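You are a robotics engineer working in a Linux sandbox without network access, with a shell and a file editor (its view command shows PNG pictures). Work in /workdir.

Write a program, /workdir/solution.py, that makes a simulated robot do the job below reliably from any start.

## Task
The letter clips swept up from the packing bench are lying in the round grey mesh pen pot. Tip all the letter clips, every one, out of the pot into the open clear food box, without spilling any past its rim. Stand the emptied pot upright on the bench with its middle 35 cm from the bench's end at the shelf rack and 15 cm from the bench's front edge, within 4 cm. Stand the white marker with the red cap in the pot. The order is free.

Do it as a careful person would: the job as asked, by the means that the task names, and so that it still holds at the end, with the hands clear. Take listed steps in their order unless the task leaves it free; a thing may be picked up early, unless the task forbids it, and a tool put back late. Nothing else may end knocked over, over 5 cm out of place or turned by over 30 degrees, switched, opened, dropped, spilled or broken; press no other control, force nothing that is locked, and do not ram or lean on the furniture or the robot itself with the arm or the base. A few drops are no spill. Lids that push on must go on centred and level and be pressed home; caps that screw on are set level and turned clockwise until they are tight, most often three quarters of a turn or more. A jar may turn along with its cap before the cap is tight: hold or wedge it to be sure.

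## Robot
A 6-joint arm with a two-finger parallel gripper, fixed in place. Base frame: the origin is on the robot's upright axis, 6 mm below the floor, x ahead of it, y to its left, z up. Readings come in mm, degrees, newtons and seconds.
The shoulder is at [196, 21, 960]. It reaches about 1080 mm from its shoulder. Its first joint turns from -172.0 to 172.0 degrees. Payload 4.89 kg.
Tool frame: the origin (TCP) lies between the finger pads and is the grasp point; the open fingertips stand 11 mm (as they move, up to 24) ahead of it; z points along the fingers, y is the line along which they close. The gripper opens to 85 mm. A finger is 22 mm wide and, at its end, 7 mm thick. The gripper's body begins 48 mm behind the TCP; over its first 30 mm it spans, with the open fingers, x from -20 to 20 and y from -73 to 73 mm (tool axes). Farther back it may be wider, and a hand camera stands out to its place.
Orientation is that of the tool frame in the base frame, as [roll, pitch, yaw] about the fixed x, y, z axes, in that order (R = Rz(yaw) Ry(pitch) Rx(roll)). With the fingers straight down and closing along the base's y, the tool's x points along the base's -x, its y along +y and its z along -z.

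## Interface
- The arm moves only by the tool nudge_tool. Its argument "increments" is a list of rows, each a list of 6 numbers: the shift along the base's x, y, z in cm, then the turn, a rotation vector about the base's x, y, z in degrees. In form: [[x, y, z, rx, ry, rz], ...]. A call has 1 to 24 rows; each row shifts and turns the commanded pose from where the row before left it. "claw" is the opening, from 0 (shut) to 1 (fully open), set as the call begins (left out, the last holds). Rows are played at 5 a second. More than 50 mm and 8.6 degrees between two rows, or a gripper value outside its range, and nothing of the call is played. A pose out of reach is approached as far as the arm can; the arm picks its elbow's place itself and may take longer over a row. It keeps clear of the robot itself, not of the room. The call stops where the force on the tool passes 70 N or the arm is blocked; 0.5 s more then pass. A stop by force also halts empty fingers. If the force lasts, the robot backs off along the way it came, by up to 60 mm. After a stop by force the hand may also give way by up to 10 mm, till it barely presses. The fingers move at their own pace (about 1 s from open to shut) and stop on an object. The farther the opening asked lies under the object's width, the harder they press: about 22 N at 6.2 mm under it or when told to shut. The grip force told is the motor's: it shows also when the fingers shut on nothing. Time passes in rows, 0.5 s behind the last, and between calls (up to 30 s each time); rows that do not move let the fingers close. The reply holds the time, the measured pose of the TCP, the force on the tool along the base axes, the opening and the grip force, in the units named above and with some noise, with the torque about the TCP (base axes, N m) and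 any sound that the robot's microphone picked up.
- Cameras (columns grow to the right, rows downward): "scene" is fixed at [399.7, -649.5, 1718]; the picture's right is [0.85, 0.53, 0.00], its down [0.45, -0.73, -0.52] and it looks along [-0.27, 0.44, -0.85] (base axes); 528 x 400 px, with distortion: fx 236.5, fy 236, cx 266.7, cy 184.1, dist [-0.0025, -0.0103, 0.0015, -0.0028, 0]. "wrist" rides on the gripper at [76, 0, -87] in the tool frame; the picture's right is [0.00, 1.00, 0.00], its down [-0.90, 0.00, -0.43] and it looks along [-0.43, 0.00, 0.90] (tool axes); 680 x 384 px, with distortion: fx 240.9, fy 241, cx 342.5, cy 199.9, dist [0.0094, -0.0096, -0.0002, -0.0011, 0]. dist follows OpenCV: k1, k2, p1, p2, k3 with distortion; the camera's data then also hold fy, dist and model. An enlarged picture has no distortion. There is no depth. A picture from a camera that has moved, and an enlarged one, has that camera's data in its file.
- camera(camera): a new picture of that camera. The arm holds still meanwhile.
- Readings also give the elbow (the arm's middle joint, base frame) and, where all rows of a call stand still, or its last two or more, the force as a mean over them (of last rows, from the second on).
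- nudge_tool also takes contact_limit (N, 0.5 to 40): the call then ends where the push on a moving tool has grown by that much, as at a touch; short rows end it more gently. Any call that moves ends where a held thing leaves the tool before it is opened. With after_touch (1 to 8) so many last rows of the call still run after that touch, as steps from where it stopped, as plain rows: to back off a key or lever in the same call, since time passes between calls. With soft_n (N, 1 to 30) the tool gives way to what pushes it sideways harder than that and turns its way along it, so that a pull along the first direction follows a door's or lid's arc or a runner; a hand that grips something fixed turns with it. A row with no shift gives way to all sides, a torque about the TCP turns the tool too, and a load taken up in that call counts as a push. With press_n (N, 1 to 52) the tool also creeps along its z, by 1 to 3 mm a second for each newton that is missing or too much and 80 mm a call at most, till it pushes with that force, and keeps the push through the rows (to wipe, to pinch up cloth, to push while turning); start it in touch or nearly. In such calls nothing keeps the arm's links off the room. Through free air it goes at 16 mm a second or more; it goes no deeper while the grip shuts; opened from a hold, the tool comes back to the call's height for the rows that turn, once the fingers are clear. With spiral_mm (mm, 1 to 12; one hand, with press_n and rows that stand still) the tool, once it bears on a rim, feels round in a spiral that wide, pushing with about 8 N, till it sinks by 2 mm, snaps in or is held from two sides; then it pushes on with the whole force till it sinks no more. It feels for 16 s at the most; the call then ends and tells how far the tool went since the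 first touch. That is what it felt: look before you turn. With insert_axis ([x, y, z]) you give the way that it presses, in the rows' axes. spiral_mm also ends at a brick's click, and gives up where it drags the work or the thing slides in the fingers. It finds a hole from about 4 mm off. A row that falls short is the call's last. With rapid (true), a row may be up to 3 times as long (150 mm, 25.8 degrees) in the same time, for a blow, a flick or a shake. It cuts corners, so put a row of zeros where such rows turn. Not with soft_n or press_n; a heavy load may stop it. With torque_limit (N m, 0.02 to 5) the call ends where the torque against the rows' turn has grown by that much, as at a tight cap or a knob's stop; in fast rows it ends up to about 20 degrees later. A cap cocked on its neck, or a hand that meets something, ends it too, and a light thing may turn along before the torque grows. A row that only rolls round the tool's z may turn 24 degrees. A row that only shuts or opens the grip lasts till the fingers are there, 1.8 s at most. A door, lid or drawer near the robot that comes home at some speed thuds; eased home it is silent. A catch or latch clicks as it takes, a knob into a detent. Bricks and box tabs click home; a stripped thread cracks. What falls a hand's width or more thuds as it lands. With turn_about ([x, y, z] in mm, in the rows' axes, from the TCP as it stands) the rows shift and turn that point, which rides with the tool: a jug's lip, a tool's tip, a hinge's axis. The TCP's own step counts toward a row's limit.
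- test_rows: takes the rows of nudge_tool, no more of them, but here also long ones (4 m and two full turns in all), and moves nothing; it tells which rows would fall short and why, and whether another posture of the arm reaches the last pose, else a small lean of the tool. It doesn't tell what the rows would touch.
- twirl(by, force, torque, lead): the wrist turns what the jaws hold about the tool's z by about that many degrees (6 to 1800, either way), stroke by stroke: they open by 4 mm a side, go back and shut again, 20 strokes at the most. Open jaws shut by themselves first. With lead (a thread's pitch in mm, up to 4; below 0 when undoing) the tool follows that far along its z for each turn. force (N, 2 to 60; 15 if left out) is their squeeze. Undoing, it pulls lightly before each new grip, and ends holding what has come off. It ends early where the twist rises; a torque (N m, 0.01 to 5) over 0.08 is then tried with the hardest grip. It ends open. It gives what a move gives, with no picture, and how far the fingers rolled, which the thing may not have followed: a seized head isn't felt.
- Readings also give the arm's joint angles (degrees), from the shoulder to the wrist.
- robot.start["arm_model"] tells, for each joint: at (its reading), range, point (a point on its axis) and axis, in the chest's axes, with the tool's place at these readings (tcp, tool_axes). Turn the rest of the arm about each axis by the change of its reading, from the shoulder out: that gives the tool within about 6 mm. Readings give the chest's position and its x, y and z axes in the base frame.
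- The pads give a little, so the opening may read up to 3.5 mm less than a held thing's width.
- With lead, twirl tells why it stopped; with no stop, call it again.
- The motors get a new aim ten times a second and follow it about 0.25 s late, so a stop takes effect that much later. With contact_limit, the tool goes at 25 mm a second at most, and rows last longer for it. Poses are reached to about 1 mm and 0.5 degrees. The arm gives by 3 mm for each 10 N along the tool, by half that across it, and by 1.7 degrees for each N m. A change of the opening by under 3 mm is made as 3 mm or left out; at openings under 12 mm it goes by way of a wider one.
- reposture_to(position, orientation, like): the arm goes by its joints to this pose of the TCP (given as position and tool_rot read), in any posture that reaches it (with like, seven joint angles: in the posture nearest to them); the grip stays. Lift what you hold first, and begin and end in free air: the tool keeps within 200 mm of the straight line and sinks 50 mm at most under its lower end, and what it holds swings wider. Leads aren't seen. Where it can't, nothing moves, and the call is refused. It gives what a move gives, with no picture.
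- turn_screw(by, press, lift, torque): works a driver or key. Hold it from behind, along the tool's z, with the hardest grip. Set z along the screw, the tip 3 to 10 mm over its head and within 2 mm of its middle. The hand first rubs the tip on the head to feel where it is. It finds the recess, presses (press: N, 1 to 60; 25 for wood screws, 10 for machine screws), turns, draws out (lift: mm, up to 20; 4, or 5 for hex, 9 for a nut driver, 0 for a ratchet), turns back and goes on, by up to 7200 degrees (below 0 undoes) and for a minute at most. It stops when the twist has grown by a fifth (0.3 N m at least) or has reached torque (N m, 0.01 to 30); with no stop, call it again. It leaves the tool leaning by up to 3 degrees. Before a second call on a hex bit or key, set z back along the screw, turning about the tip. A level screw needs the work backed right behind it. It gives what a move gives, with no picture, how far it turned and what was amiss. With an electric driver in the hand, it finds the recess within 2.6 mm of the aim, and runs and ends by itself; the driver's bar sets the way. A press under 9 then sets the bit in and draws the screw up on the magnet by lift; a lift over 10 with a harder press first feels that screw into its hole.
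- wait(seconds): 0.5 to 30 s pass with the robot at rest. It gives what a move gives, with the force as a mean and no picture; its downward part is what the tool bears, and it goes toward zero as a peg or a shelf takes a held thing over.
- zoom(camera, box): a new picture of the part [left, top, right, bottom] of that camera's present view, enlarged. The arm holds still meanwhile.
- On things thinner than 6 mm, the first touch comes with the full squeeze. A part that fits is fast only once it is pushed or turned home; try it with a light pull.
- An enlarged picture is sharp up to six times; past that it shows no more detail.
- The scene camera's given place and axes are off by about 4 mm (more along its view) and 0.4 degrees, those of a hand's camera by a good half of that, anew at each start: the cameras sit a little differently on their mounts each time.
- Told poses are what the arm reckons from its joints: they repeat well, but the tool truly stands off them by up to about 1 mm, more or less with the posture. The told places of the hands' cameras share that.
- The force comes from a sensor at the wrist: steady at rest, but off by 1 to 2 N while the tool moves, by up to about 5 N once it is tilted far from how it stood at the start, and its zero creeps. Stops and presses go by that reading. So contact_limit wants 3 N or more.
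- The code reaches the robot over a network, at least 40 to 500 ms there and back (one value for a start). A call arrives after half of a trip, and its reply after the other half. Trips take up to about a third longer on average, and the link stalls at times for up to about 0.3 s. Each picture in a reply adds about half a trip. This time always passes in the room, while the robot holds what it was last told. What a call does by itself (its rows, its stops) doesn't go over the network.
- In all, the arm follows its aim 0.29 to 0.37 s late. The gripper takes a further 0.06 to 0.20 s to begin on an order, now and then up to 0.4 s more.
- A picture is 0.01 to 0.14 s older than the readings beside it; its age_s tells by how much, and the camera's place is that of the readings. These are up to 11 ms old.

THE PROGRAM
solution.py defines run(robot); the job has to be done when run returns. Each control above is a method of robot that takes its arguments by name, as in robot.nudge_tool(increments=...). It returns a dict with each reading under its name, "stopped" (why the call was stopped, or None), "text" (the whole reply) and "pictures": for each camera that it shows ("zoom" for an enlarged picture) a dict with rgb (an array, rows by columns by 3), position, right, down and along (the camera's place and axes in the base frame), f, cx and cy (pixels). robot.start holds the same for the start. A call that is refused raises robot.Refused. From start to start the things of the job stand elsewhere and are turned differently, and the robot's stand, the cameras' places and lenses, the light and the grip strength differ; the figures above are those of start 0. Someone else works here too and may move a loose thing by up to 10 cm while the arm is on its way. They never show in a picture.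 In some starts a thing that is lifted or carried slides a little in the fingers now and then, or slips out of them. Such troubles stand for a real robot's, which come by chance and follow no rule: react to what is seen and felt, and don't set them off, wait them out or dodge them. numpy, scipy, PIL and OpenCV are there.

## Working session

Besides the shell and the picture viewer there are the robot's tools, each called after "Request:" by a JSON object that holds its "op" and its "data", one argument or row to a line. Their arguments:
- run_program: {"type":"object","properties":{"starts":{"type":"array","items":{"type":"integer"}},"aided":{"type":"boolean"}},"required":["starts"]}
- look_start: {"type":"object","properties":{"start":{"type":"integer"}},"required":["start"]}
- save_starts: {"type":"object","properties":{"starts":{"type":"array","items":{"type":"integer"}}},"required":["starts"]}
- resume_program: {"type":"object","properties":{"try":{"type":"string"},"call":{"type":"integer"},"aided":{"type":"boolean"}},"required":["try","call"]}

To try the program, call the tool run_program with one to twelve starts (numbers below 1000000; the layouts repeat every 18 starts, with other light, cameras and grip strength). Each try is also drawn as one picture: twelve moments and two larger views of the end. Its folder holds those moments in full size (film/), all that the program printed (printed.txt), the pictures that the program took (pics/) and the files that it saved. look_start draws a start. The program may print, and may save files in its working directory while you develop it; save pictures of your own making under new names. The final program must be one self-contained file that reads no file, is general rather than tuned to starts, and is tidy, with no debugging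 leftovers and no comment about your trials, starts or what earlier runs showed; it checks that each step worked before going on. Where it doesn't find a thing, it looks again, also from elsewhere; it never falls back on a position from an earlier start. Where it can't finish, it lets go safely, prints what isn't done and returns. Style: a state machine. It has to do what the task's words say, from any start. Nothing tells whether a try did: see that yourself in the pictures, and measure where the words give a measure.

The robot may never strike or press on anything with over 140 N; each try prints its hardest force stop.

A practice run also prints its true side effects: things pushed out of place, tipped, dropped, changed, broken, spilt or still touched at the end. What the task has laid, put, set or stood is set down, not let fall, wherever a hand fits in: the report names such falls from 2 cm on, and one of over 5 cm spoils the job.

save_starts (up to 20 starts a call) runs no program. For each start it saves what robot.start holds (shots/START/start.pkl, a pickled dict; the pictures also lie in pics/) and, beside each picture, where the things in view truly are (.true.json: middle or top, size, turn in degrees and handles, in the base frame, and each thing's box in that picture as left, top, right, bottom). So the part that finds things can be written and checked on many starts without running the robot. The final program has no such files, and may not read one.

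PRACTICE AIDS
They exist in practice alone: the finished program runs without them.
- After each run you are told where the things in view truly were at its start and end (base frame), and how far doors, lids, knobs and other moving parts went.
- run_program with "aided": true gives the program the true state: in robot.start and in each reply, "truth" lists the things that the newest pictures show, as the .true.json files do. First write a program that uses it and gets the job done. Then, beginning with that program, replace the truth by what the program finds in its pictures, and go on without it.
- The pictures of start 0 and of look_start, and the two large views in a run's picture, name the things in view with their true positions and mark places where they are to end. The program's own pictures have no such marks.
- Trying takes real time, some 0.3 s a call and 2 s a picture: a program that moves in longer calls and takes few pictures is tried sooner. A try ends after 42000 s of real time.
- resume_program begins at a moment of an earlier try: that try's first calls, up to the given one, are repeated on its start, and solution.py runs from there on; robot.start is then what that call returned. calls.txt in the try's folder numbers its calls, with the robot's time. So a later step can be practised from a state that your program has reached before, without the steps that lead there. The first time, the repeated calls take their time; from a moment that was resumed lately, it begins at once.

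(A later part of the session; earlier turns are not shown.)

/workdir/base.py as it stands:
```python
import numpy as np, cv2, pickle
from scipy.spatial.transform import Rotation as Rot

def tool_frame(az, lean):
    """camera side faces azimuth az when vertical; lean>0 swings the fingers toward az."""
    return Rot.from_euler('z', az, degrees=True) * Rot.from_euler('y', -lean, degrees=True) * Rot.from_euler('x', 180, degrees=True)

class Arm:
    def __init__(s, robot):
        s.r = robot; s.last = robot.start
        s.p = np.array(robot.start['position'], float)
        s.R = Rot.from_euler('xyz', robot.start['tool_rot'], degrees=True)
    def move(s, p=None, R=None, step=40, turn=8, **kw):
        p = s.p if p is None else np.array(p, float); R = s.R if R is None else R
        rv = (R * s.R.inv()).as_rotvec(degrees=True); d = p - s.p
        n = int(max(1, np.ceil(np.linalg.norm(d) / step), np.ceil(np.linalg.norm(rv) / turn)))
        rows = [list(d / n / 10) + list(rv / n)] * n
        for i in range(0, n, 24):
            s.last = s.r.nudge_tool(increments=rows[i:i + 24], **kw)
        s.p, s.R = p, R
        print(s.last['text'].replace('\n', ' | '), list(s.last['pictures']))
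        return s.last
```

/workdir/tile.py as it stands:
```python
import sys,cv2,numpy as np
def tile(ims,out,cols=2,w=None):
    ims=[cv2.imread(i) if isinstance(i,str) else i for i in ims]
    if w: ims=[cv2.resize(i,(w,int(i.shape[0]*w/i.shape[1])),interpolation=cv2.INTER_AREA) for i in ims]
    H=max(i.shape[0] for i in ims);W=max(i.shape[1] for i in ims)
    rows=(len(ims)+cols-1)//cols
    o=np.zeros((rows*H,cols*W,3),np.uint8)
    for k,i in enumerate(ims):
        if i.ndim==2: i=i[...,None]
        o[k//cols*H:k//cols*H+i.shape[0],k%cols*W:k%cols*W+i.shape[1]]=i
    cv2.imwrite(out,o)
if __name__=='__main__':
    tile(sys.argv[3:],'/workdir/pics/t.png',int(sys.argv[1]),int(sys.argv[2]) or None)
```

View /workdir/pics/t.png

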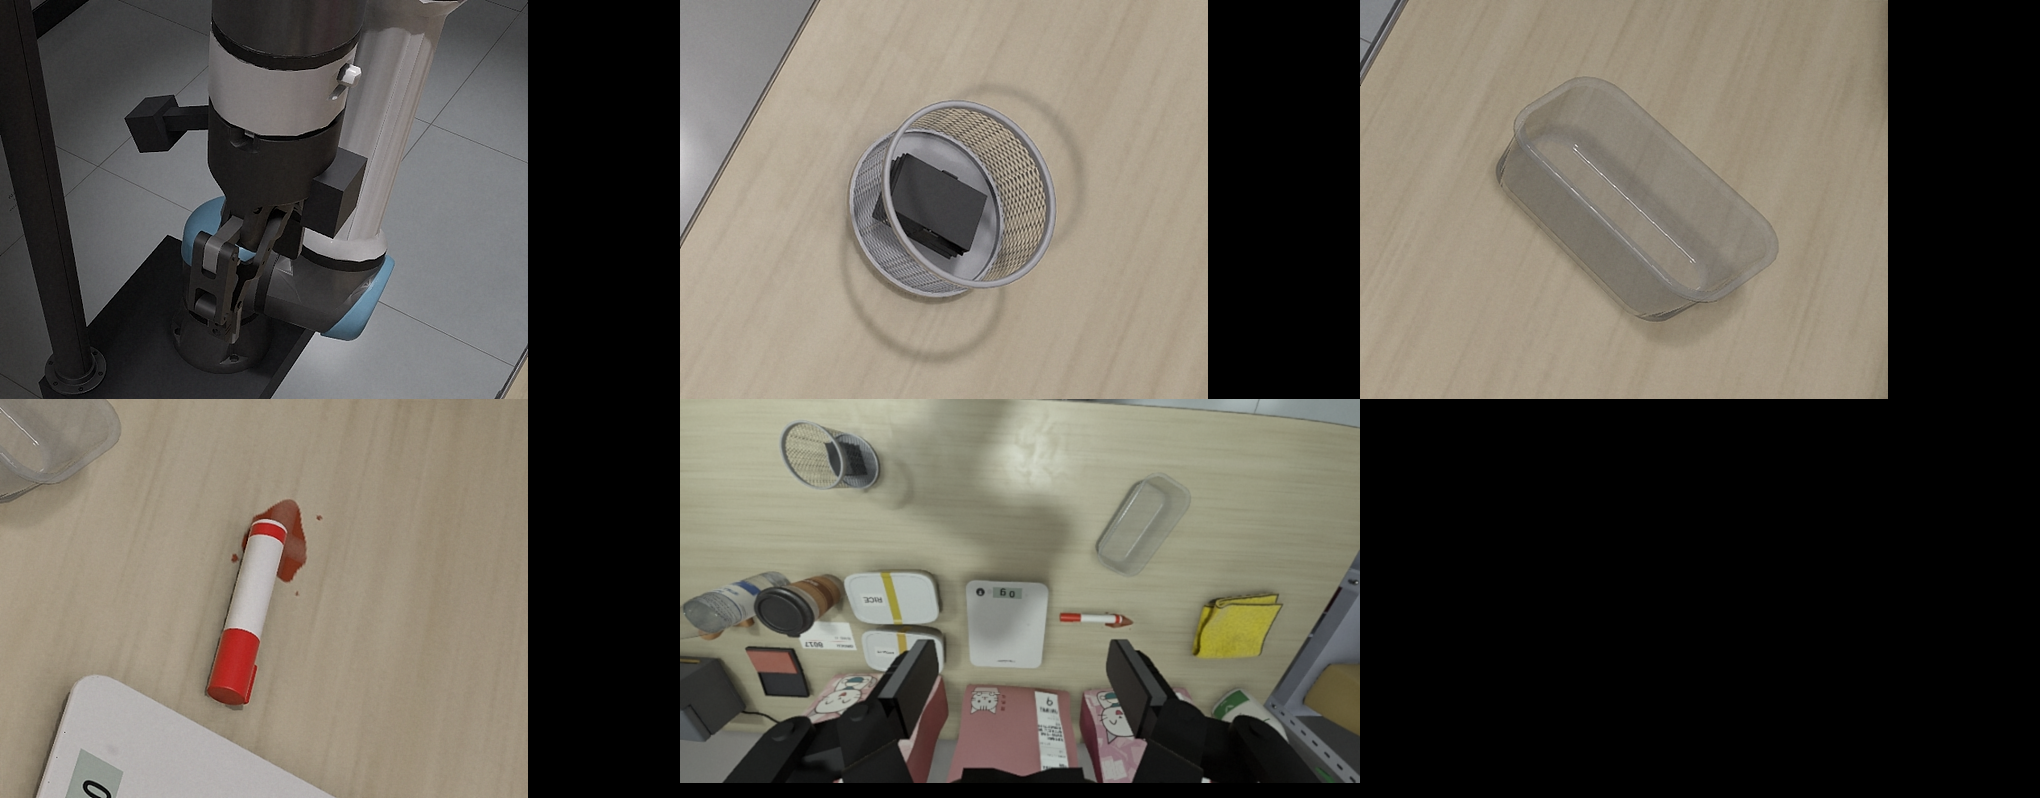

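```bash
cd /workdir; cat > kin.py <<'E'
import numpy as np, pickle
from scipy.spatial.transform import Rotation as Rot
from base import tool_frame
M=pickle.load(open('/workdir/shots/0/start.pkl','rb'))['arm_model']
J=[0,1,3,4,5,6]
AT=np.array(M['at'])[J]; PT=np.array(M['point'])[J]+[0,0,960]; AX=np.array(M['axis'])[J]; RG=np.array(M['range'])[J]
TCP=np.array(M['tcp'])+[0,0,960]; TA=np.array(M['tool_axes']).T
def fk(q):
    R=np.eye(3);t=np.zeros(3);P=[];A=[]
    for i in range(6):
        P.append(R@PT[i]+t);A.append(R@AX[i])
        r=Rot.from_rotvec(AX[i]*np.radians(q[i]-AT[i])).as_matrix()
        t=t+R@(PT[i]-r@PT[i]);R=R@r
    return R@TCP+t,R@TA,np.array(P),np.array(A)
def ik(p,R,q):
    q=np.array(q,float)
    for it in range(100):
        p0,R0,P,A=fk(q)
        e=np.r_[p-p0,300*Rot.from_matrix(R.as_matrix()@R0.T).as_rotvec()]
        if np.linalg.norm(e)<.1:break
        Jm=np.c_[np.cross(A,p0-P),300*A].T
        d=np.degrees(Jm.T@np.linalg.solve(Jm@Jm.T+100*np.eye(6),e))
        q+=d*min(1,15/abs(d).max())
    return q,np.linalg.norm(e)
def solve(p,az,lean):
    j1=np.degrees(np.arctan2(p[1],p[0]))-12
    q=[j1,20,45,65,90,j1+180-az]
    for l in np.linspace(0,lean,6): q,e=ik(np.array(p,float),tool_frame(az,l),q)
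    return q,e
if __name__=='__main__':
    np.set_printoptions(precision=0,suppress=True)
    def show(n,p,az,lean):
        q,e=solve(p,az,lean);P=fk(q)[2]
        print(n,p,az,lean,q,round(e,1),'w1',P[3]-[0,0,910],'w2',P[4]-[0,0,910],'elbow',P[2]-[0,0,910])
    for p in ([454,-351],[550,-119],[694,-364],[656,-497],[480,-100]):
        for az in (0,20): show('pot',p+[988],az,65)
    for az in (30,330,300): show('goal',[630,130,988],az,65)
    for p in ([526,-163],[731,-28],[578,19]):
        for az in (90,135,180,225,270): show('pour',p+[1030],az,-68)
    for p in ([911,-45],[822,-140],[1000,-45]): show('marker',p+[935],90,35)
E
python3 kin.py
```

```text
pot [454, -351, 988] 0 65 [-84.   5. 138. 157.  26. 105.] 0.0 w1 [  97. -269.  157.] w2 [ 224. -254.  157.] elbow [ 71. -39. 473.]
pot [454, -351, 988] 20 65 [-83.   7. 122. 104.  28.  61.] 0.0 w1 [ 111. -352.  224.] w2 [ 237. -337.  224.] elbow [ 73. -51. 472.]
pot [550, -119, 988] 0 65 [-51.  10. 151. 214.  45. 153.] 0.0 w1 [ 195. -154.  100.] w2 [293. -73. 100.] elbow [111. -51. 469.]
pot [550, -119, 988] 20 65 [-57.   3. 146. 174.  28. 118.] 0.0 w1 [ 188. -186.  138.] w2 [ 295. -118.  138.] elbow [ 80. -17. 474.]
pot [694, -364, 988] 0 65 [-55.  32. 109. 192.  42. 149.] 0.0 w1 [ 334. -384.  103.] w2 [ 439. -312.  103.] elbow [ 195. -183.  409.]
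pot [694, -364, 988] 20 65 [-58.  32. 102. 157.  27. 116.] 0.0 w1 [ 331. -427.  141.] w2 [ 440. -361.  141.] elbow [ 183. -186.  412.]
pot [656, -497, 988] 0 65 [-65.  37.  98. 177.  35. 137.] 0.0 w1 [ 290. -483.  113.] w2 [ 405. -429.  113.] elbow [ 174. -230.  389.]
pot [656, -497, 988] 20 65 [-67.  37.  87. 131.  25.  97.] 0.1 w1 [ 294. -530.  169.] w2 [ 411. -481.  169.] elbow [ 167. -232.  389.]
pot [480, -100, 988] 0 65 [-63.  -6. 163. 202.  36. 140.] 0.0 w1 [115. -93. 111.] w2 [228. -36. 111.] elbow [ 47.  41. 473.]
pot [480, -100, 988] 20 65 [-68. -18. 154. 139.  25.  94.] 0.0 w1 [ 119. -129.  174.] w2 [237. -82. 174.] elbow [ 17. 126. 454.]
goal [630, 130, 988] 30 65 [-18.  18. 137. 210.  48. 155.] 0.0 w1 [347. -84.  98.] w2 [386.  37.  98.] elbow [190. -34. 453.]
goal [630, 130, 988] 330 65 [  15.   25.  125.  207.  130. -157.] 0.0 w1 [419. 103.  97.] w2 [387. 226.  97.] elbow [230.  52. 436.]
goal [630, 130, 988] 300 65 [  21.   25.  112.  155.  154. -111.] 0.0 w1 [477. 167. 148.] w2 [432. 286. 148.] elbow [227.  72. 434.]
pour [526, -163, 1030] 90 -68 [ -9.  13. 125. 159. 156.  67.] 0.0 w1 [414. -49. 174.] w2 [434.  76. 174.] elbow [154.  -8. 465.]
pour [526, -163, 1030] 135 -68 [-27.   9. 145. 221. 107.   7.] 0.0 w1 [ 275. -100.  119.] w2 [332.  13. 119.] elbow [120. -22. 470.]
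pour [526, -163, 1030] 180 -68 [-61.   0. 150. 200.  36. -34.] 0.0 w1 [ 159. -167.  134.] w2 [ 271. -106.  134.] elbow [ 66.   3. 475.]
pour [526, -163, 1030] 225 -68 [ -64.    1.  120.   82.   29. -132.] 0.0 w1 [ 219. -308.  273.] w2 [ 333. -252.  273.] elbow [ 71.  -6. 475.]
pour [526, -163, 1030] 270 -68 [ -53.   25.   86.   47.   56. -164.] 0.1 w1 [ 398. -429.  300.] w2 [ 498. -351.  300.] elbow [ 174. -137.  436.]
pour [731, -28, 1030] 90 -68 [  5.  34.  82. 103. 157. 104.] 0.0 w1 [645.  61. 233.] w2 [634. 187. 233.] elbow [294.  29. 404.]
pour [731, -28, 1030] 135 -68 [ -0.  29. 110. 200. 131.  20.] 0.0 w1 [522.   4. 124.] w2 [523. 131. 124.] elbow [267.   6. 421.]
pour [731, -28, 1030] 180 -68 [-21.  23. 123. 212.  71.  -8.] 0.0 w1 [ 424. -132.  119.] w2 [469. -14. 119.] elbow [216. -53. 442.]
pour [731, -28, 1030] 225 -68 [-34.  22. 113. 159.  24. -63.] 0.0 w1 [ 426. -241.  169.] w2 [ 497. -136.  169.] elbow [195. -84. 444.]
pour [731, -28, 1030] 270 -68 [ -31.   38.   66.   52.   38. -148.] 0.0 w1 [ 613. -329.  290.] w2 [ 679. -221.  290.] elbow [ 288. -131.  384.]
pour [578, 19, 1030] 90 -68 [ 12.  18. 103.  94. 155. 119.] 0.0 w1 [516. 101. 255.] w2 [490. 225. 255.] elbow [185.  33. 455.]
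pour [578, 19, 1030] 135 -68 [  7.  16. 132. 205. 137.  25.] 0.0 w1 [380.  45. 127.] w2 [365. 171. 127.] elbow [173.  21. 459.]
pour [578, 19, 1030] 180 -68 [-23.   7. 147. 220.  68.  -9.] 0.0 w1 [266. -82. 119.] w2 [317.  35. 119.] elbow [109. -14. 472.]
pour [578, 19, 1030] 225 -68 [-42.  -2. 137. 144.  22. -81.] 0.0 w1 [ 261. -169.  196.] w2 [345. -74. 196.] elbow [ 55.  14. 475.]
pour [578, 19, 1030] 270 -68 [ -36.   17.   97.   59.   41. -152.] 0.0 w1 [ 458. -276.  293.] w2 [ 532. -172.  293.] elbow [168. -68. 456.]
marker [911, -45, 935] 90 35 [-21.  61.  30.  77.  58.  65.] 0.0 w1 [ 775. -268.  248.] w2 [ 820. -149.  248.] elbow [ 409. -127.  257.]
marker [822, -140, 935] 90 35 [-30.  49.  52.  82.  60.  55.] 0.0 w1 [ 677. -343.  256.] w2 [ 740. -232.  256.] elbow [ 342. -152.  329.]
marker [1000, -45, 935] 90 35 [-19.  72.  11.  72.  57.  68.] 48.8 w1 [ 810. -256.  231.] w2 [ 852. -136.  231.] elbow [ 443. -127.  182.]
```

```bash
cd /workdir; cat > base.py <<'E'
import numpy as np, cv2, pickle
from scipy.spatial.transform import Rotation as Rot
np.set_printoptions(precision=1,suppress=True)
UP=np.array([0,0,1.])
def heading(az): return np.array([np.cos(np.radians(az)),np.sin(np.radians(az)),0])
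def tool_frame(az, lean):
    """camera side faces azimuth az when vertical; lean>0 swings the fingers toward az."""
    return Rot.from_euler('z', az, degrees=True) * Rot.from_euler('y', -lean, degrees=True) * Rot.from_euler('x', 180, degrees=True)

class Arm:
    def __init__(s, robot):
        s.r = robot; s.last = robot.start
        s.p = np.array(robot.start['position'], float); s.az=180; s.lean=0; s.T={}; s.note(robot.start)
    def note(s,r):
        for t in r.get('truth') or []: s.T[t['name']]=t
    def say(s,tag=''):
        l=s.last
        print(tag,l['time_s'],l['position'],'F',l['contact_force'],'M',l['wrist_torque'],'w',l['grip_width'],l['finger_force'],np.round(l['joint angles']),l['stopped'] or '', {k:v for k,v in l.items() if k not in ('time_s','position','contact_force','wrist_torque','grip_width','finger_force','joint angles','stopped','text','pictures','tool_rot','elbow','chest position','chest axes','truth') and not k.startswith('joints allow')} or '')
    def path(s, way, step=35, turn=7, **kw):
        p0=np.array(s.last['position']); R0=Rot.from_euler('xyz',s.last['tool_rot'],degrees=True)
        rows=[]; a=np.r_[p0,s.az,s.lean]
        for p,az,lean in way:
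            b=np.r_[p,az,lean]
            n=int(max(1,np.ceil(np.linalg.norm((b-a)[:3])/step),np.ceil(np.linalg.norm((b-a)[3:])/turn)))
            for c in np.linspace(a,b,n+1)[1:]:
                R=tool_frame(*c[3:]); rows.append([float(x) for x in np.r_[(c[:3]-p0)/10,(R*R0.inv()).as_rotvec(degrees=True)]]); p0,R0=c[:3],R
            a=b
        for i in range(0,len(rows),24):
            s.last=s.r.nudge_tool(increments=rows[i:i+24],**kw); s.say()
            if s.last['stopped']: break
        s.p=np.array(s.last['position']); s.az,s.lean=a[3:]
    def move(s,p=None,az=None,lean=None,**kw):
        s.path([(s.p if p is None else p,s.az if az is None else az,s.lean if lean is None else lean)],**kw)
    def claw(s,c,n=5):
        s.last=s.r.nudge_tool(increments=[[0]*6]*n,claw=c); s.say('claw')
    def look(s,cam='wrist',names=('pen pot','letter clip','food box','marker pen')):
        r=s.r.camera(camera=cam); s.note(r)
        print('   truth',[(t['name'],t.get('centre'),t.get('yaw'),t.get('tilt')) for t in r.get('truth') or [] if t['name'] in names])
        return r['pictures'][cam]
E
cat > aided.py <<'E'
def run(robot):
    a=Arm(robot); T=a.T
    a.move([640,-200,1330],180,0); a.look()
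    b=T['packing bench']; z0=b['top'][2]; u=heading(b['yaw']+90); v=heading(b['yaw']+180)
    goal=np.array(b['top'])+(150-410)*u+(800-350)*v
    L=65; H=77
    pot=np.r_[T['pen pot']['centre'][:2],z0]
    az=np.degrees(np.arctan2(pot[1],pot[0]))+35
    ax=tool_frame(az,L).apply([0,0,1])
    a.move(pot+UP*280-heading(az)*60,az,20); a.look()
    pot=np.r_[T['pen pot']['centre'][:2],z0]
    a.move(pot+UP*H-ax*75,az,L); a.look()
    pot2=np.r_[T['pen pot']['centre'][:2],z0]
    if np.linalg.norm(pot2-pot)>3:
        pot=pot2; a.move(a.p+UP*80); a.move(pot+UP*(H+80)-ax*75); a.move(pot+UP*H-ax*75)
    a.move(pot+UP*H,step=8,contact_limit=5); a.look()
    a.claw(0.7)
    a.move(a.p+UP*20,step=10); a.look()
    a.move(a.p+UP*110)
    box=np.r_[T['food box']['centre'][:2],z0]
    bear=np.degrees(np.arctan2(box[1],box[0]))
    d=(T['food box']['yaw']-(bear+75))%180+bear+75
    lip=tool_frame(0,L).inv().apply([40,0,98-H])
    def pour(t,h,back=35): return (box-heading(d)*back+UP*(61+h)-tool_frame(d,L-t).apply(lip),d,L-t)
    a.move(*pour(30,130)); a.look()
    box=np.r_[T['food box']['centre'][:2],z0]
    a.path([pour(t,12+100*np.cos(np.radians(t))) for t in range(40,91,10)]); a.look()
    for t in (105,115,125,135):
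        a.path([pour(t-5,5),pour(t,5)],turn=2); a.look()
    a.look('scene')
    a.path([pour(t,15+100*max(0,np.cos(np.radians(t)))) for t in range(130,29,-10)]+[pour(30,130)])
    az2=np.degrees(np.arctan2(goal[1],goal[0]))+320
    a.move(goal+UP*(H+110),az2,L); a.look()
    a.move(goal+UP*(H+12)); a.move(goal+UP*(H-10),step=3,contact_limit=4); a.look()
    a.claw(1)
    a.move(a.p-tool_frame(az2,L).apply([0,0,75]),step=15); a.look()
    m=np.array(T['marker pen']['centre']); mz=T['marker pen']['yaw']+90
    a.move(a.p+UP*100)
    B=35
    a.move(m-heading(mz)*80+UP*150,mz,10); a.look()
    m=np.array(T['marker pen']['centre']); mz=T['marker pen']['yaw']+90
    g=m-heading(mz)*50
    pinch=np.array([-4,0,17.])
    t=g-tool_frame(mz,B).apply(pinch)
    a.move(t+UP*25,mz,B,claw=0.45); a.look()
    a.move(t-UP*8,step=3,contact_limit=4); print('touch',a.p-t)
    a.move(a.p+UP*4); a.claw(0); a.look()
    a.move(a.p+UP*200); a.look()
    pot=np.r_[T['pen pot']['centre'][:2],z0]
    az3=135
    t=pot+UP*(110+4)-tool_frame(az3,B-90).apply(pinch)
    a.move(t+UP*130,az3,B-90); a.look()
    a.move(t+UP*15); a.move(t-UP*8,step=3,contact_limit=4); print('touch',a.p-t); a.look()
    a.claw(0.5); a.look()
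    a.move(a.p-tool_frame(az3,B-90).apply([0,0,50])+UP*50,step=10); a.look()
    a.move(a.p+UP*100,180,0,claw=1); a.look()
E
cat base.py aided.py > solution.py
```

```text
(no output)
```

Request:
{"op": "run_program", "data": {
  "starts": [0],
  "aided": true
}}

```text
start 0: the program crashed; ended at 50 s after 31 calls; force stops 0; side effects: pen pot is still touched; picture: runs/003_start0/film.png
truly, at the start (base frame, mm): pen pot middle [529.0, -483.0, 964.0], turned 94.0 degrees; food box middle [630.0, -1.0, 945.0], turned -27.0 degrees; letter clip middle [527.0, -483.0, 925.0], turned 94.0 degrees; letter clip middle [527.0, -483.0, 938.0], turned 94.0 degrees; letter clip middle [527.0, -483.0, 950.0], turned 94.0 degrees; packing bench top [845.0, -325.0, 915.0], turned -93.0 degrees; marker pen middle [828.0, -43.0, 924.0], turned -3.0 degrees
truly, at the end (base frame, mm): pen pot middle [628.0, 104.0, 1075.0], turned 36.0 degrees; food box middle [630.0, -1.0, 945.0], turned -27.0 degrees; letter clip middle [616.0, 1.0, 942.0], turned -121.0 degrees; letter clip middle [659.0, -7.0, 926.0], turned -138.0 degrees; letter clip middle [592.0, 20.0, 925.0], turned -117.0 degrees; packing bench top [845.0, -325.0, 915.0], turned -93.0 degrees; marker pen middle [828.0, -43.0, 924.0], turned -3.0 degrees; clip tail middle [621.0, -2.0, 945.0], turned to -0.0 degrees (shut 0.0, open 22.0); clip tail middle [588.0, 22.0, 930.0], turned to -0.0 degrees (shut 0.0, open 22.0); clip tail middle [662.0, -10.0, 921.0], turned to -0.0 degrees (shut 0.0, open 22.0); top drawer middle [702.0, 122.0, 785.0], slid to 0.0 (shut 0.0, open 475.0); marker cap middle [827.0, -95.0, 924.0], turned -3.0 degrees; cleaning cloth middle [852.0, 275.0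, 927.0], its own corners [[777.0, 346.0, 918.0], [773.0, 332.0, 924.0], [765.0, 334.0, 930.0], [786.0, 346.0, 936.0]], 28% lying open; kitchen scale middle [849.0, -235.0, 924.0], turned -93.0 degrees; order slip middle [1060.0, 171.0, 1048.0], its own corners [[1030.0, 193.0, 944.0], [1026.0, 137.0, 943.0], [1105.0, 149.0, 1156.0], [1103.0, 207.0, 1156.0]], 41% lying open; kitchen scale tare button middle [761.0, -286.0, 934.0], slid to -0.0 (shut 0.0, open 2.0)
truly, parts that move: kitchen scale tare button slides from 0 (shut) to 2 (open) mm: -0 at the start, -0 to -0 on the way, -0 at the end; clip tail turns from 0 (shut) to 22 (open) degrees: -0 at the start, -0 to -0 on the way, -0 at the end; clip tail turns from 0 (shut) to 22 (open) degrees: -0 at the start, -0 to -0 on the way, -0 at the end; clip tail turns from 0 (shut) to 22 (open) degrees: -0 at the start, -0 to -0 on the way, -0 at the end; clip tail turns from 0 (shut) to 22 (open) degrees: -0 at the start, -0 to -0 on the way, -0 at the end; clip tail turns from 0 (shut) to 22 (open) degrees: -0 at the start, -0 to -0 on the way, -0 at the end; clip tail turns from 0 (shut) to 22 (open) degrees: -0 at the start, -0 to -0 on the way, -0 at the end; clip tail turns from 0 (shut) to 22 (open) degrees: -0 at the start, -0 to -0 on the way, -0 at the end
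1044.0], -125.0, 135), ('food box', [630.0, -1.0, 945.0], -27.0, 0), ('letter clip', [616.0, 1.0, 942.0], -121.0, 97), ('letter clip', [659.0, -7.0, 926.0], -138.0, 180), ('marker pen', [828.0, -43.0, 924.0], -3.0, 90)]
   truth [('pen pot', [667.0, -20.0, 1044.0], -125.0, 135), ('food box', [630.0, -1.0, 945.0], -27.0, 0), ('letter clip', [616.0, 1.0, 942.0], -121.0, 97), ('letter clip', [659.0, -7.0, 926.0], -138.0, 180), ('marker pen', [828.0, -43.0, 924.0], -3.0, 90)]
 43.3 [701.5, -37.4, 1106.9] F [1.9, -1.1, -2.2] M [0.15, 0.33, 0.04] w 78.0 21.7 [-17.  45.   0.  30.  40.  85.   8.]  
 48.4 [629.0, 101.2, 1103.4] F [-4.8, -0.6, -1.6] M [-0.03, -0.35, 0.5] w 78.0 22.0 [  17.   13.    0.  102.  126.  148. -104.]  {'out of reach, approached as far as the arm can': "row 22 (row 22: the arm would meet the robot's body; short by 5.0 mm and 5.0 degrees)"}
 49.3 [629.0, 101.1, 1103.1] F [-4.7, -0.5, -1.5] M [-0.02, -0.33, 0.49] w 78.0 21.8 [  17.   13.    0.  102.  126.  148. -104.]  {'out of reach, approached as far as the arm can': "row 1 (row 1: the arm would meet the robot's body; short by 7.0 mm and 7.0 degrees)"}
   truth [('pen pot', [628.0, 104.0, 1075.0], 36.0, 6), ('food box', [630.0, -1.0, 945.0], -27.0, 0), ('letter clip', [616.0, 1.0, 942.0], -121.0, 97), ('letter clip', [659.0, -7.0, 926.0], -138.0, 180), ('letter clip', [592.0, 20.0, 925.0], -117.0, 0), ('marker pen', [828.0, -43.0, 924.0], -3.0, 90)]
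Traceback (most recent call last):
  File "solution.py", line 73, in run
    a.move(goal+UP*(H+12)); a.move(goal+UP*(H-10),step=3,contact_limit=4); a.look()
    ~~~~~~^^^^^^^^^^^^^^^^
  File "solution.py", line 33, in move
    s.path([(s.p if p is None else p,s.az if az is None else az,s.lean if lean is None else lean)],**kw)
    ~~~~~~^^^^^^^^^^^^^^^^^^^^^^^^^^^^^^^^^^^^^^^^^^^^^^^^^^^^^^^^^^^^^^^^^^^^^^^^^^^^^^^^^^^^^^^^^^^^^^
  File "solution.py", line 29, in path
    s.last=s.r.nudge_tool(increments=rows[i:i+24],**kw); s.say()
           ~~~~~~~~~~~~~~^^^^^^^^^^^^^^^^^^^^^^^^^^^^^^
Refused: row 1 steps farther than a row can; nothing moved
```

```bash
cd /workdir; sed -e "s/('food box[^)]*)//; s/('marker[^)]*)//; s/letter //g; s/\.0,/,/g" runs/003_start0/printed.txt | head -30 | cut -c1-220; python3 tile.py 3 560 $(ls runs/003_start0/pics/*.png | grep -v 000_ | tail -12)
```

```text
 3.0 [640.2, -198.6, 1329.3] F [-0.1, 0.4, -0.6] M [-0.06, -0.02, 0.01] w 85.2 0.2 [-32.  25.   0.  30.  55.  90. -32.]  
   truth [('pen pot', [529, -483, 964.0], 94, 0), , ('clip', [527, -483, 925.0], 94, 0), ('clip', [527, -483, 938.0], 94, 0), ('clip', [527, -483, 950.0], 94, 0), ]
 8.7 [489.1, -444.9, 1210.2] F [-0.2, 1.7, 0.3] M [-0.22, -0.01, -0.07] w 85.2 0.1 [-66.  11.   0.  71.  85.  72. 101.]  
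 9.9 [469.9, -475.1, 1195.4] F [-0.6, 1.4, 0.9] M [-0.16, -0.04, -0.07] w 85.2 0.0 [-68.   8.   0.  78.  96.  72. 120.]  
   truth [('pen pot', [529, -483, 964.0], 94, 0), , ('clip', [527, -483, 950.0], 94, 0), ]
 12.1 [461.6, -474.7, 1023.2] F [-2.6, 2.4, 2.7] M [-0.06, 0.21, -0.33] w 85.2 0.1 [-84.  15.   0. 123. 165.  28. 120.]  
   truth [('pen pot', [529, -483, 964.0], 94, 0), , ('clip', [527, -483, 925.0], 94, 0), ('clip', [527, -483, 938.0], 94, 0), ('clip', [527, -483, 950.0], 94, 0), ]
 15.9 [528.9, -482.3, 991.9] F [-2, 1.9, 2.4] M [-0.09, 0.2, -0.28] w 85.2 0.0 [-76.  26.   0. 117. 180.  32. 133.]  
   truth [('pen pot', [529, -483, 964.0], 94, 0), , ('clip', [527, -483, 925.0], 94, 0), ('clip', [527, -483, 938.0], 94, 0), ('clip', [527, -483, 950.0], 94, 0), ]
claw 18.1 [528.6, -482.4, 992.0] F [-2.4, 1.9, 2.6] M [-0.08, 0.21, -0.27] w 78.0 21.5 [-76.  26.   0. 117. 180.  32. 133.]  {'mean force': [-2.37, 1.83, 2.48]}
 19.2 [529, -482.8, 1011.5] F [-2.6, 2.3, 0.9] M [-0.09, 0.16, -0.34] w 78.0 22.1 [-76.  23.   0. 116. 176.  32. 132.]  
   truth [('pen pot', [529, -482, 984.0], 95, 0), , ('clip', [527, -482, 945.0], 95, 0), ('clip', [527, -482, 957.0], 95, 0), ('clip', [527, -482, 970.0], 95, 0), ]
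 20.8 [529.2, -482, 1122.1] F [-2.5, 2.2, 1.2] M [-0.09, 0.19, -0.3] w 78.0 21.1 [-76.  13.   0. 110. 161.  33. 133.]  
 26.3 [701.6, -38.5, 1107.8] F [1.8, -0.7, -3.2] M [0.13, 0.37, 0.07] w 78.0 21.8 [-18.  45.   0.  30.  40.  85.   8.]  
   truth [('pen pot', [713, -45, 1083.0], -107, 30), , ('clip', [732, -53, 1050.0], -107, 30), ('clip', [717, -47, 1055.0], -111, 30), ('clip', [711, -44, 1066.0], -111, 30), ]
 29.5 [680.3, -26, 1028.0] F [-1.9, 1.1, -1.0] M [-0.09, -0.15, 0.0] w 78.0 21.8 [-12.   9.   0. 107. 141.  96.  13.]  
   truth [('pen pot', [705, -39, 1028.0], -117, 90), , ('clip', [739, -57, 1017.0], -117, 93), ('clip', [727, -51, 1017.0], -117, 94), ('clip', [716, -45, 1017.0], -117, 94), ]
 31.9 [669.7, -21.8, 1024.4] F [-2.9, 0.9, -0.7] M [-0.04, -0.2, 0.0] w 78.0 21.8 [-11.   8.   0. 118. 165. 100.  13.]  
   truth [('pen pot', [694, -34, 1031.0], -120, 105), , ('clip', [729, -52, 1030.0], -119, 108), ('clip', [692, -28, 1010.0], -137, 172), ('clip', [657, -17, 993.0], -119, 164), ]
 33.9 [662.7, -17.5, 1026.2] F [-3.4, 1.2, -0.2] M [-0.04, -0.18, 0.02] w 78.0 21.5 [ -9.  10.   0. 124. 182. 104.  12.]  
   truth [('pen pot', [685, -29, 1037.0], -122, 115), , ('clip', [616, 1, 942.0], -121, 97), ('clip', [659, -7, 926.0], -138, 180), ]
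 35.9 [656.7, -14.4, 1025.7] F [-3.5, 1.2, 0.7] M [0.03, -0.01, 0.01] w 78.0 21.3 [ -8.  14.   0. 128. 201. 107.  10.]  
   truth [('pen pot', [677, -25, 1041.0], -124, 125), , ('clip', [616, 1, 942.0], -121, 97), ('clip', [659, -7, 926.0], -138, 180), ]
 37.9 [649, -10.8, 1025.1] F [-4.2, 1.9, 1.0] M [0.05, 0.09, -0.04] w 78.0 22.1 [ -6.  20.   0. 131. 220. 109.   7.]  
   truth [('pen pot', [667, -20, 1044.0], -125, 135), , ('clip', [616, 1, 942.0], -121, 97), ('clip', [659, -7, 926.0], -138, 180), ]
   truth [('pen pot', [667, -20, 1044.0], -125, 135), , ('clip', [616, 1, 942.0], -121, 97), ('clip', [659, -7, 926.0], -138, 180), ]
 43.3 [701.5, -37.4, 1106.9] F [1.9, -1.1, -2.2] M [0.15, 0.33, 0.04] w 78.0 21.7 [-17.  45.   0.  30.  40.  85.   8.]  
 48.4 [629, 101.2, 1103.4] F [-4.8, -0.6, -1.6] M [-0.03, -0.35, 0.5] w 78.0 22.0 [  17.   13.    0.  102.  126.  148. -104.]  {'out of reach, approached as far as the arm can': "row 22 (row 22: the arm would meet the ro
 49.3 [629, 101.1, 1103.1] F [-4.7, -0.5, -1.5] M [-0.02, -0.33, 0.49] w 78.0 21.8 [  17.   13.    0.  102.  126.  148. -104.]  {'out of reach, approached as far as the arm can': "row 1 (row 1: the arm would meet the rob
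   truth [('pen pot', [628, 104, 1075.0], 36, 6), , ('clip', [616, 1, 942.0], -121, 97), ('clip', [659, -7, 926.0], -138, 180), ('clip', [592, 20, 925.0], -117, 0), ]
```

View /workdir/pics/t.png

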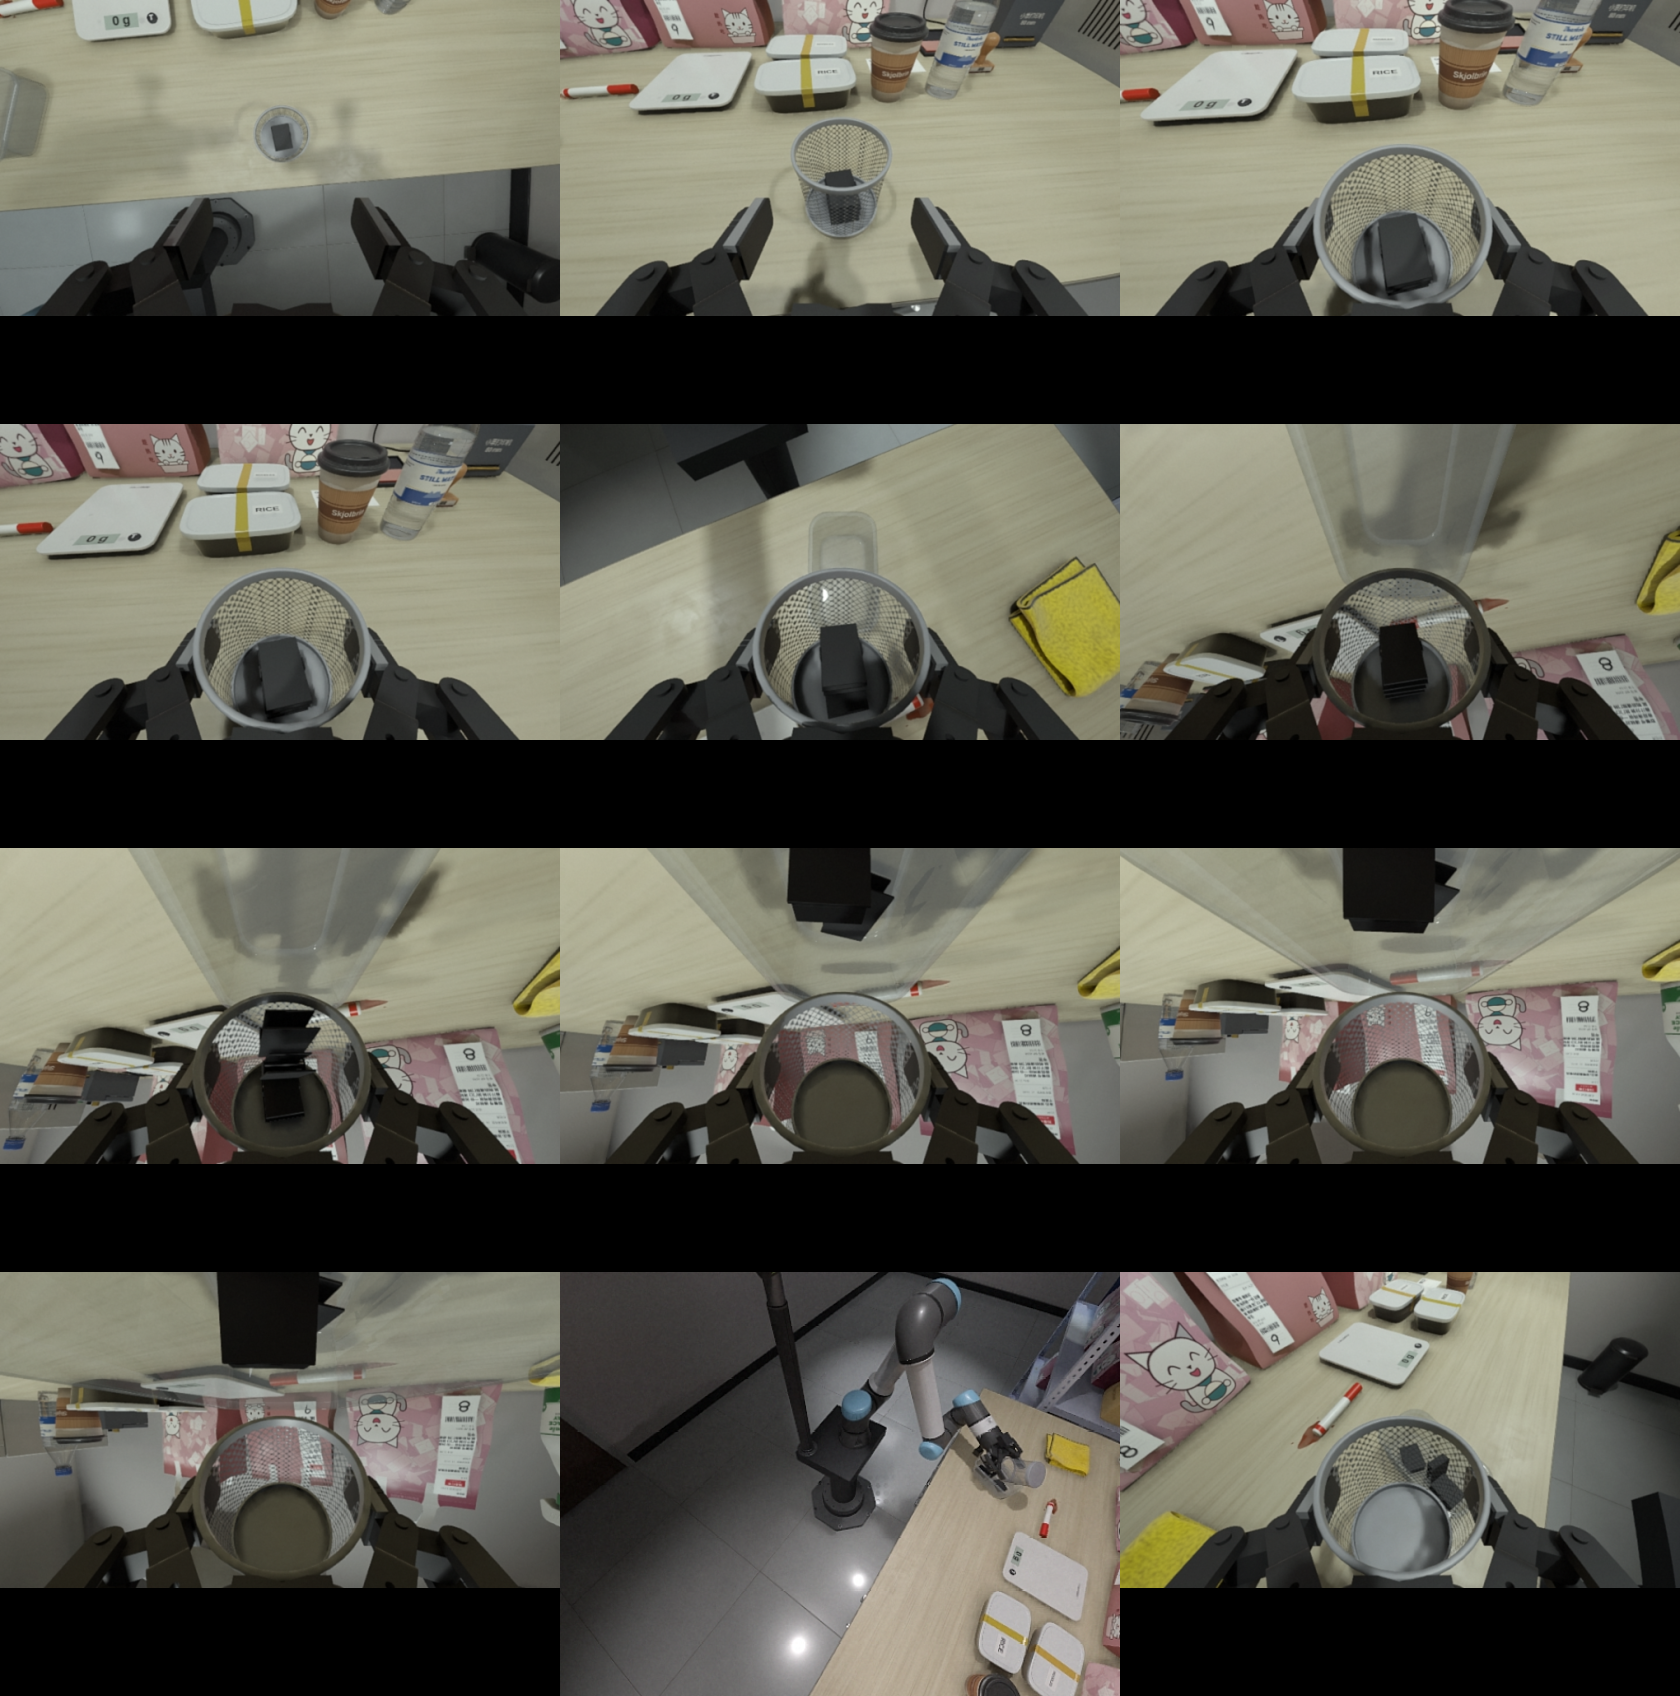

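```bash
cd /workdir; cat >> base.py <<'E'
    def test(s, way):
        p0=np.array(s.last['position']); R0=Rot.from_euler('xyz',s.last['tool_rot'],degrees=True)
        rows=[]; a=np.r_[p0,s.az,s.lean]
        for p,az,lean in way:
            b=np.r_[p,az,lean]
            n=int(max(1,np.ceil(np.linalg.norm((b-a)[3:])/30)))
            for c in np.linspace(a,b,n+1)[1:]:
                R=tool_frame(*c[3:]); rows.append([float(x) for x in np.r_[(c[:3]-p0)/10,(R*R0.inv()).as_rotvec(degrees=True)]]); p0,R0=c[:3],R
            a=b
        return s.r.test_rows(increments=rows)
E
cat base.py > solution.py; cat >> solution.py <<'E'
def run(robot):
    import time
    a=Arm(robot)
    a.move([640,-100,1200],180,0)
    print(a.test([([630,130,988],300,65)]))
    print(a.test([([630,130,988],180,0)]))
    good=a.test([([630,130,988],180,0)])['text']
    def f(way):
        t=a.test(way)['text']
        return 'B' if 'body' in t else 'j' if 'joint' in t else 'x' if 'short by' in t else '.'
    t0=time.time()
    for p in ([454,-351],[480,-100],[550,-119],[694,-364],[656,-497],[590,220],[690,80],[620,20]):
        b=np.degrees(np.arctan2(p[1],p[0]))
        print('grasp',p,''.join(f([(p+[1150],b+d,20),(np.array(p+[1025])-heading(b+d)*65,b+d,60),(p+[988],b+d,60)]) for d in (0,10,20,30,45,60,90,270,300,320,330,340,350)))
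    for p in ([526,-163],[731,-28],[578,19],[699,-177]):
        b=np.degrees(np.arctan2(p[1],p[0]))
        print('pour',p,''.join(f([(p+[1120],b+d,20),(p+[1030],b+d,-30),(p+[1030],b+d,-68)]) for d in (60,75,90,105,120,135,180,210,240,270,285,300)))
    print(time.time()-t0)
E
```

```text
(no output)
```

Request:
{"op": "run_program", "data": {
  "starts": [0],
  "aided": true
}}

```text
start 0: the program ran to its end; ended at 17 s after 156 calls; force stops 0; side effects: none; picture: runs/004_start0/film.png
truly, at the start (base frame, mm): pen pot middle [529.0, -483.0, 964.0], turned 94.0 degrees; food box middle [630.0, -1.0, 945.0], turned -27.0 degrees; letter clip middle [527.0, -483.0, 925.0], turned 94.0 degrees; letter clip middle [527.0, -483.0, 938.0], turned 94.0 degrees; letter clip middle [527.0, -483.0, 950.0], turned 94.0 degrees; packing bench top [845.0, -325.0, 915.0], turned -93.0 degrees; marker pen middle [828.0, -43.0, 924.0], turned -3.0 degrees
truly, at the end (base frame, mm): pen pot middle [529.0, -483.0, 964.0], turned 94.0 degrees; food box middle [630.0, -1.0, 945.0], turned -27.0 degrees; letter clip middle [527.0, -483.0, 925.0], turned 94.0 degrees; letter clip middle [527.0, -483.0, 938.0], turned 94.0 degrees; letter clip middle [527.0, -483.0, 950.0], turned 94.0 degrees; packing bench top [845.0, -325.0, 915.0], turned -93.0 degrees; marker pen middle [828.0, -43.0, 924.0], turned -3.0 degrees; marker cap middle [827.0, -95.0, 924.0], turned -3.0 degrees; kitchen scale tare button middle [761.0, -286.0, 934.0], slid to -0.0 (shut 0.0, open 2.0); kitchen scale middle [849.0, -235.0, 924.0], turned -93.0 degrees
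truly, parts that move: kitchen scale tare button slides from 0 (shut) to 2 (open) mm: -0 at the start, -0 to -0 on the way, -0 at the end
, 924.0], 'size': [18.0, 18.0, 119.0], 'yaw': -3.0, 'tilt': 90, 'foot_top_z': [915.0, 933.0]}, {'name': 'marker cap', 'centre': [827.0, -95.0, 924.0], 'size': [21.0, 18.0, 44.0], 'yaw': -3.0, 'tilt': 90, 'foot_top_z': [914.0, 934.0]}, {'name': 'kitchen scale tare button', 'centre': [761.0, -286.0, 934.0], 'handles': [[761.0, -286.0, 936.0]], 'moves': 'slides', 'axis': [0.0, 0.0, -1.0], 'now': -0.0, 'shut_open': [0.0, 2.0]}, {'name': 'kitchen scale', 'centre': [849.0, -235.0, 924.0], 'size': [170.0, 220.0, 18.0], 'yaw': -93.0, 'tilt': 0, 'foot_top_z': [915.0, 933.0]}], 'pictures': {}}
{'stopped': None, 'text': 'every row is in reach', 'every row is in reach': '', 'truth': [{'name': 'pen pot', 'centre': [529.0, -483.0, 964.0], 'size': [80.0, 80.0, 98.0], 'yaw': 94.0, 'tilt': 0, 'foot_top_z': [915.0, 1013.0]}, {'name': 'food box', 'centre': [630.0, -1.0, 945.0], 'size': [162.0, 90.0, 61.0], 'yaw': -27.0, 'tilt': 0, 'foot_top_z': [915.0, 976.0]}, {'name': 'letter clip', 'centre': [527.0, -483.0, 925.0], 'size': [36.0, 44.0, 12.0], 'yaw': 94.0, 'tilt': 0, 'foot_top_z': [919.0, 931.0]}, {'name': 'letter clip', 'centre': [527.0, -483.0, 938.0], 'size': [36.0, 44.0, 12.0], 'yaw': 94.0, 'tilt': 0, 'foot_top_z': [932.0, 943.0]}, {'name': 'letter clip', 'centre': [527.0, -483.0, 950.0], 'size': [36.0, 44.0, 12.0], 'yaw': 94.0, 'tilt': 0, 'foot_top_z': [945.0, 956.0]}, {'name': 'packing bench', 'top': [845.0, -325.0, 915.0], 'size': [1560.0, 780.0], 'yaw': -93.0}, {'name': 'marker pen', 'centre': [828.0, -43.0, 924.0], 'size': [18.0, 18.0, 119.0], 'yaw': -3.0, 'tilt': 90, 'foot_top_z': [915.0, 933.0]}, {'name': 'marker cap', 'centre': [827.0, -95.0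, 924.0], 'size': [21.0, 18.0, 44.0], 'yaw': -3.0, 'tilt': 90, 'foot_top_z': [914.0, 934.0]}, {'name': 'kitchen scale tare button', 'centre': [761.0, -286.0, 934.0], 'handles': [[761.0, -286.0, 936.0]], 'moves': 'slides', 'axis': [0.0, 0.0, -1.0], 'now': -0.0, 'shut_open': [0.0, 2.0]}, {'name': 'kitchen scale', 'centre': [849.0, -235.0, 924.0], 'size': [170.0, 220.0, 18.0], 'yaw': -93.0, 'tilt': 0, 'foot_top_z': [915.0, 933.0]}], 'pictures': {}}
grasp [454, -351] ...........jj
grasp [480, -100] BB......B..jj
grasp [550, -119] ...........jj
grasp [694, -364] ............j
grasp [656, -497] ............j
grasp [590, 220] ............j
grasp [690, 80] ............j
grasp [620, 20] ............j
pour [526, -163] ...B........
pour [731, -28] ...B........
pour [578, 19] ...B........
pour [699, -177] ...B........
19.02623724937439
```

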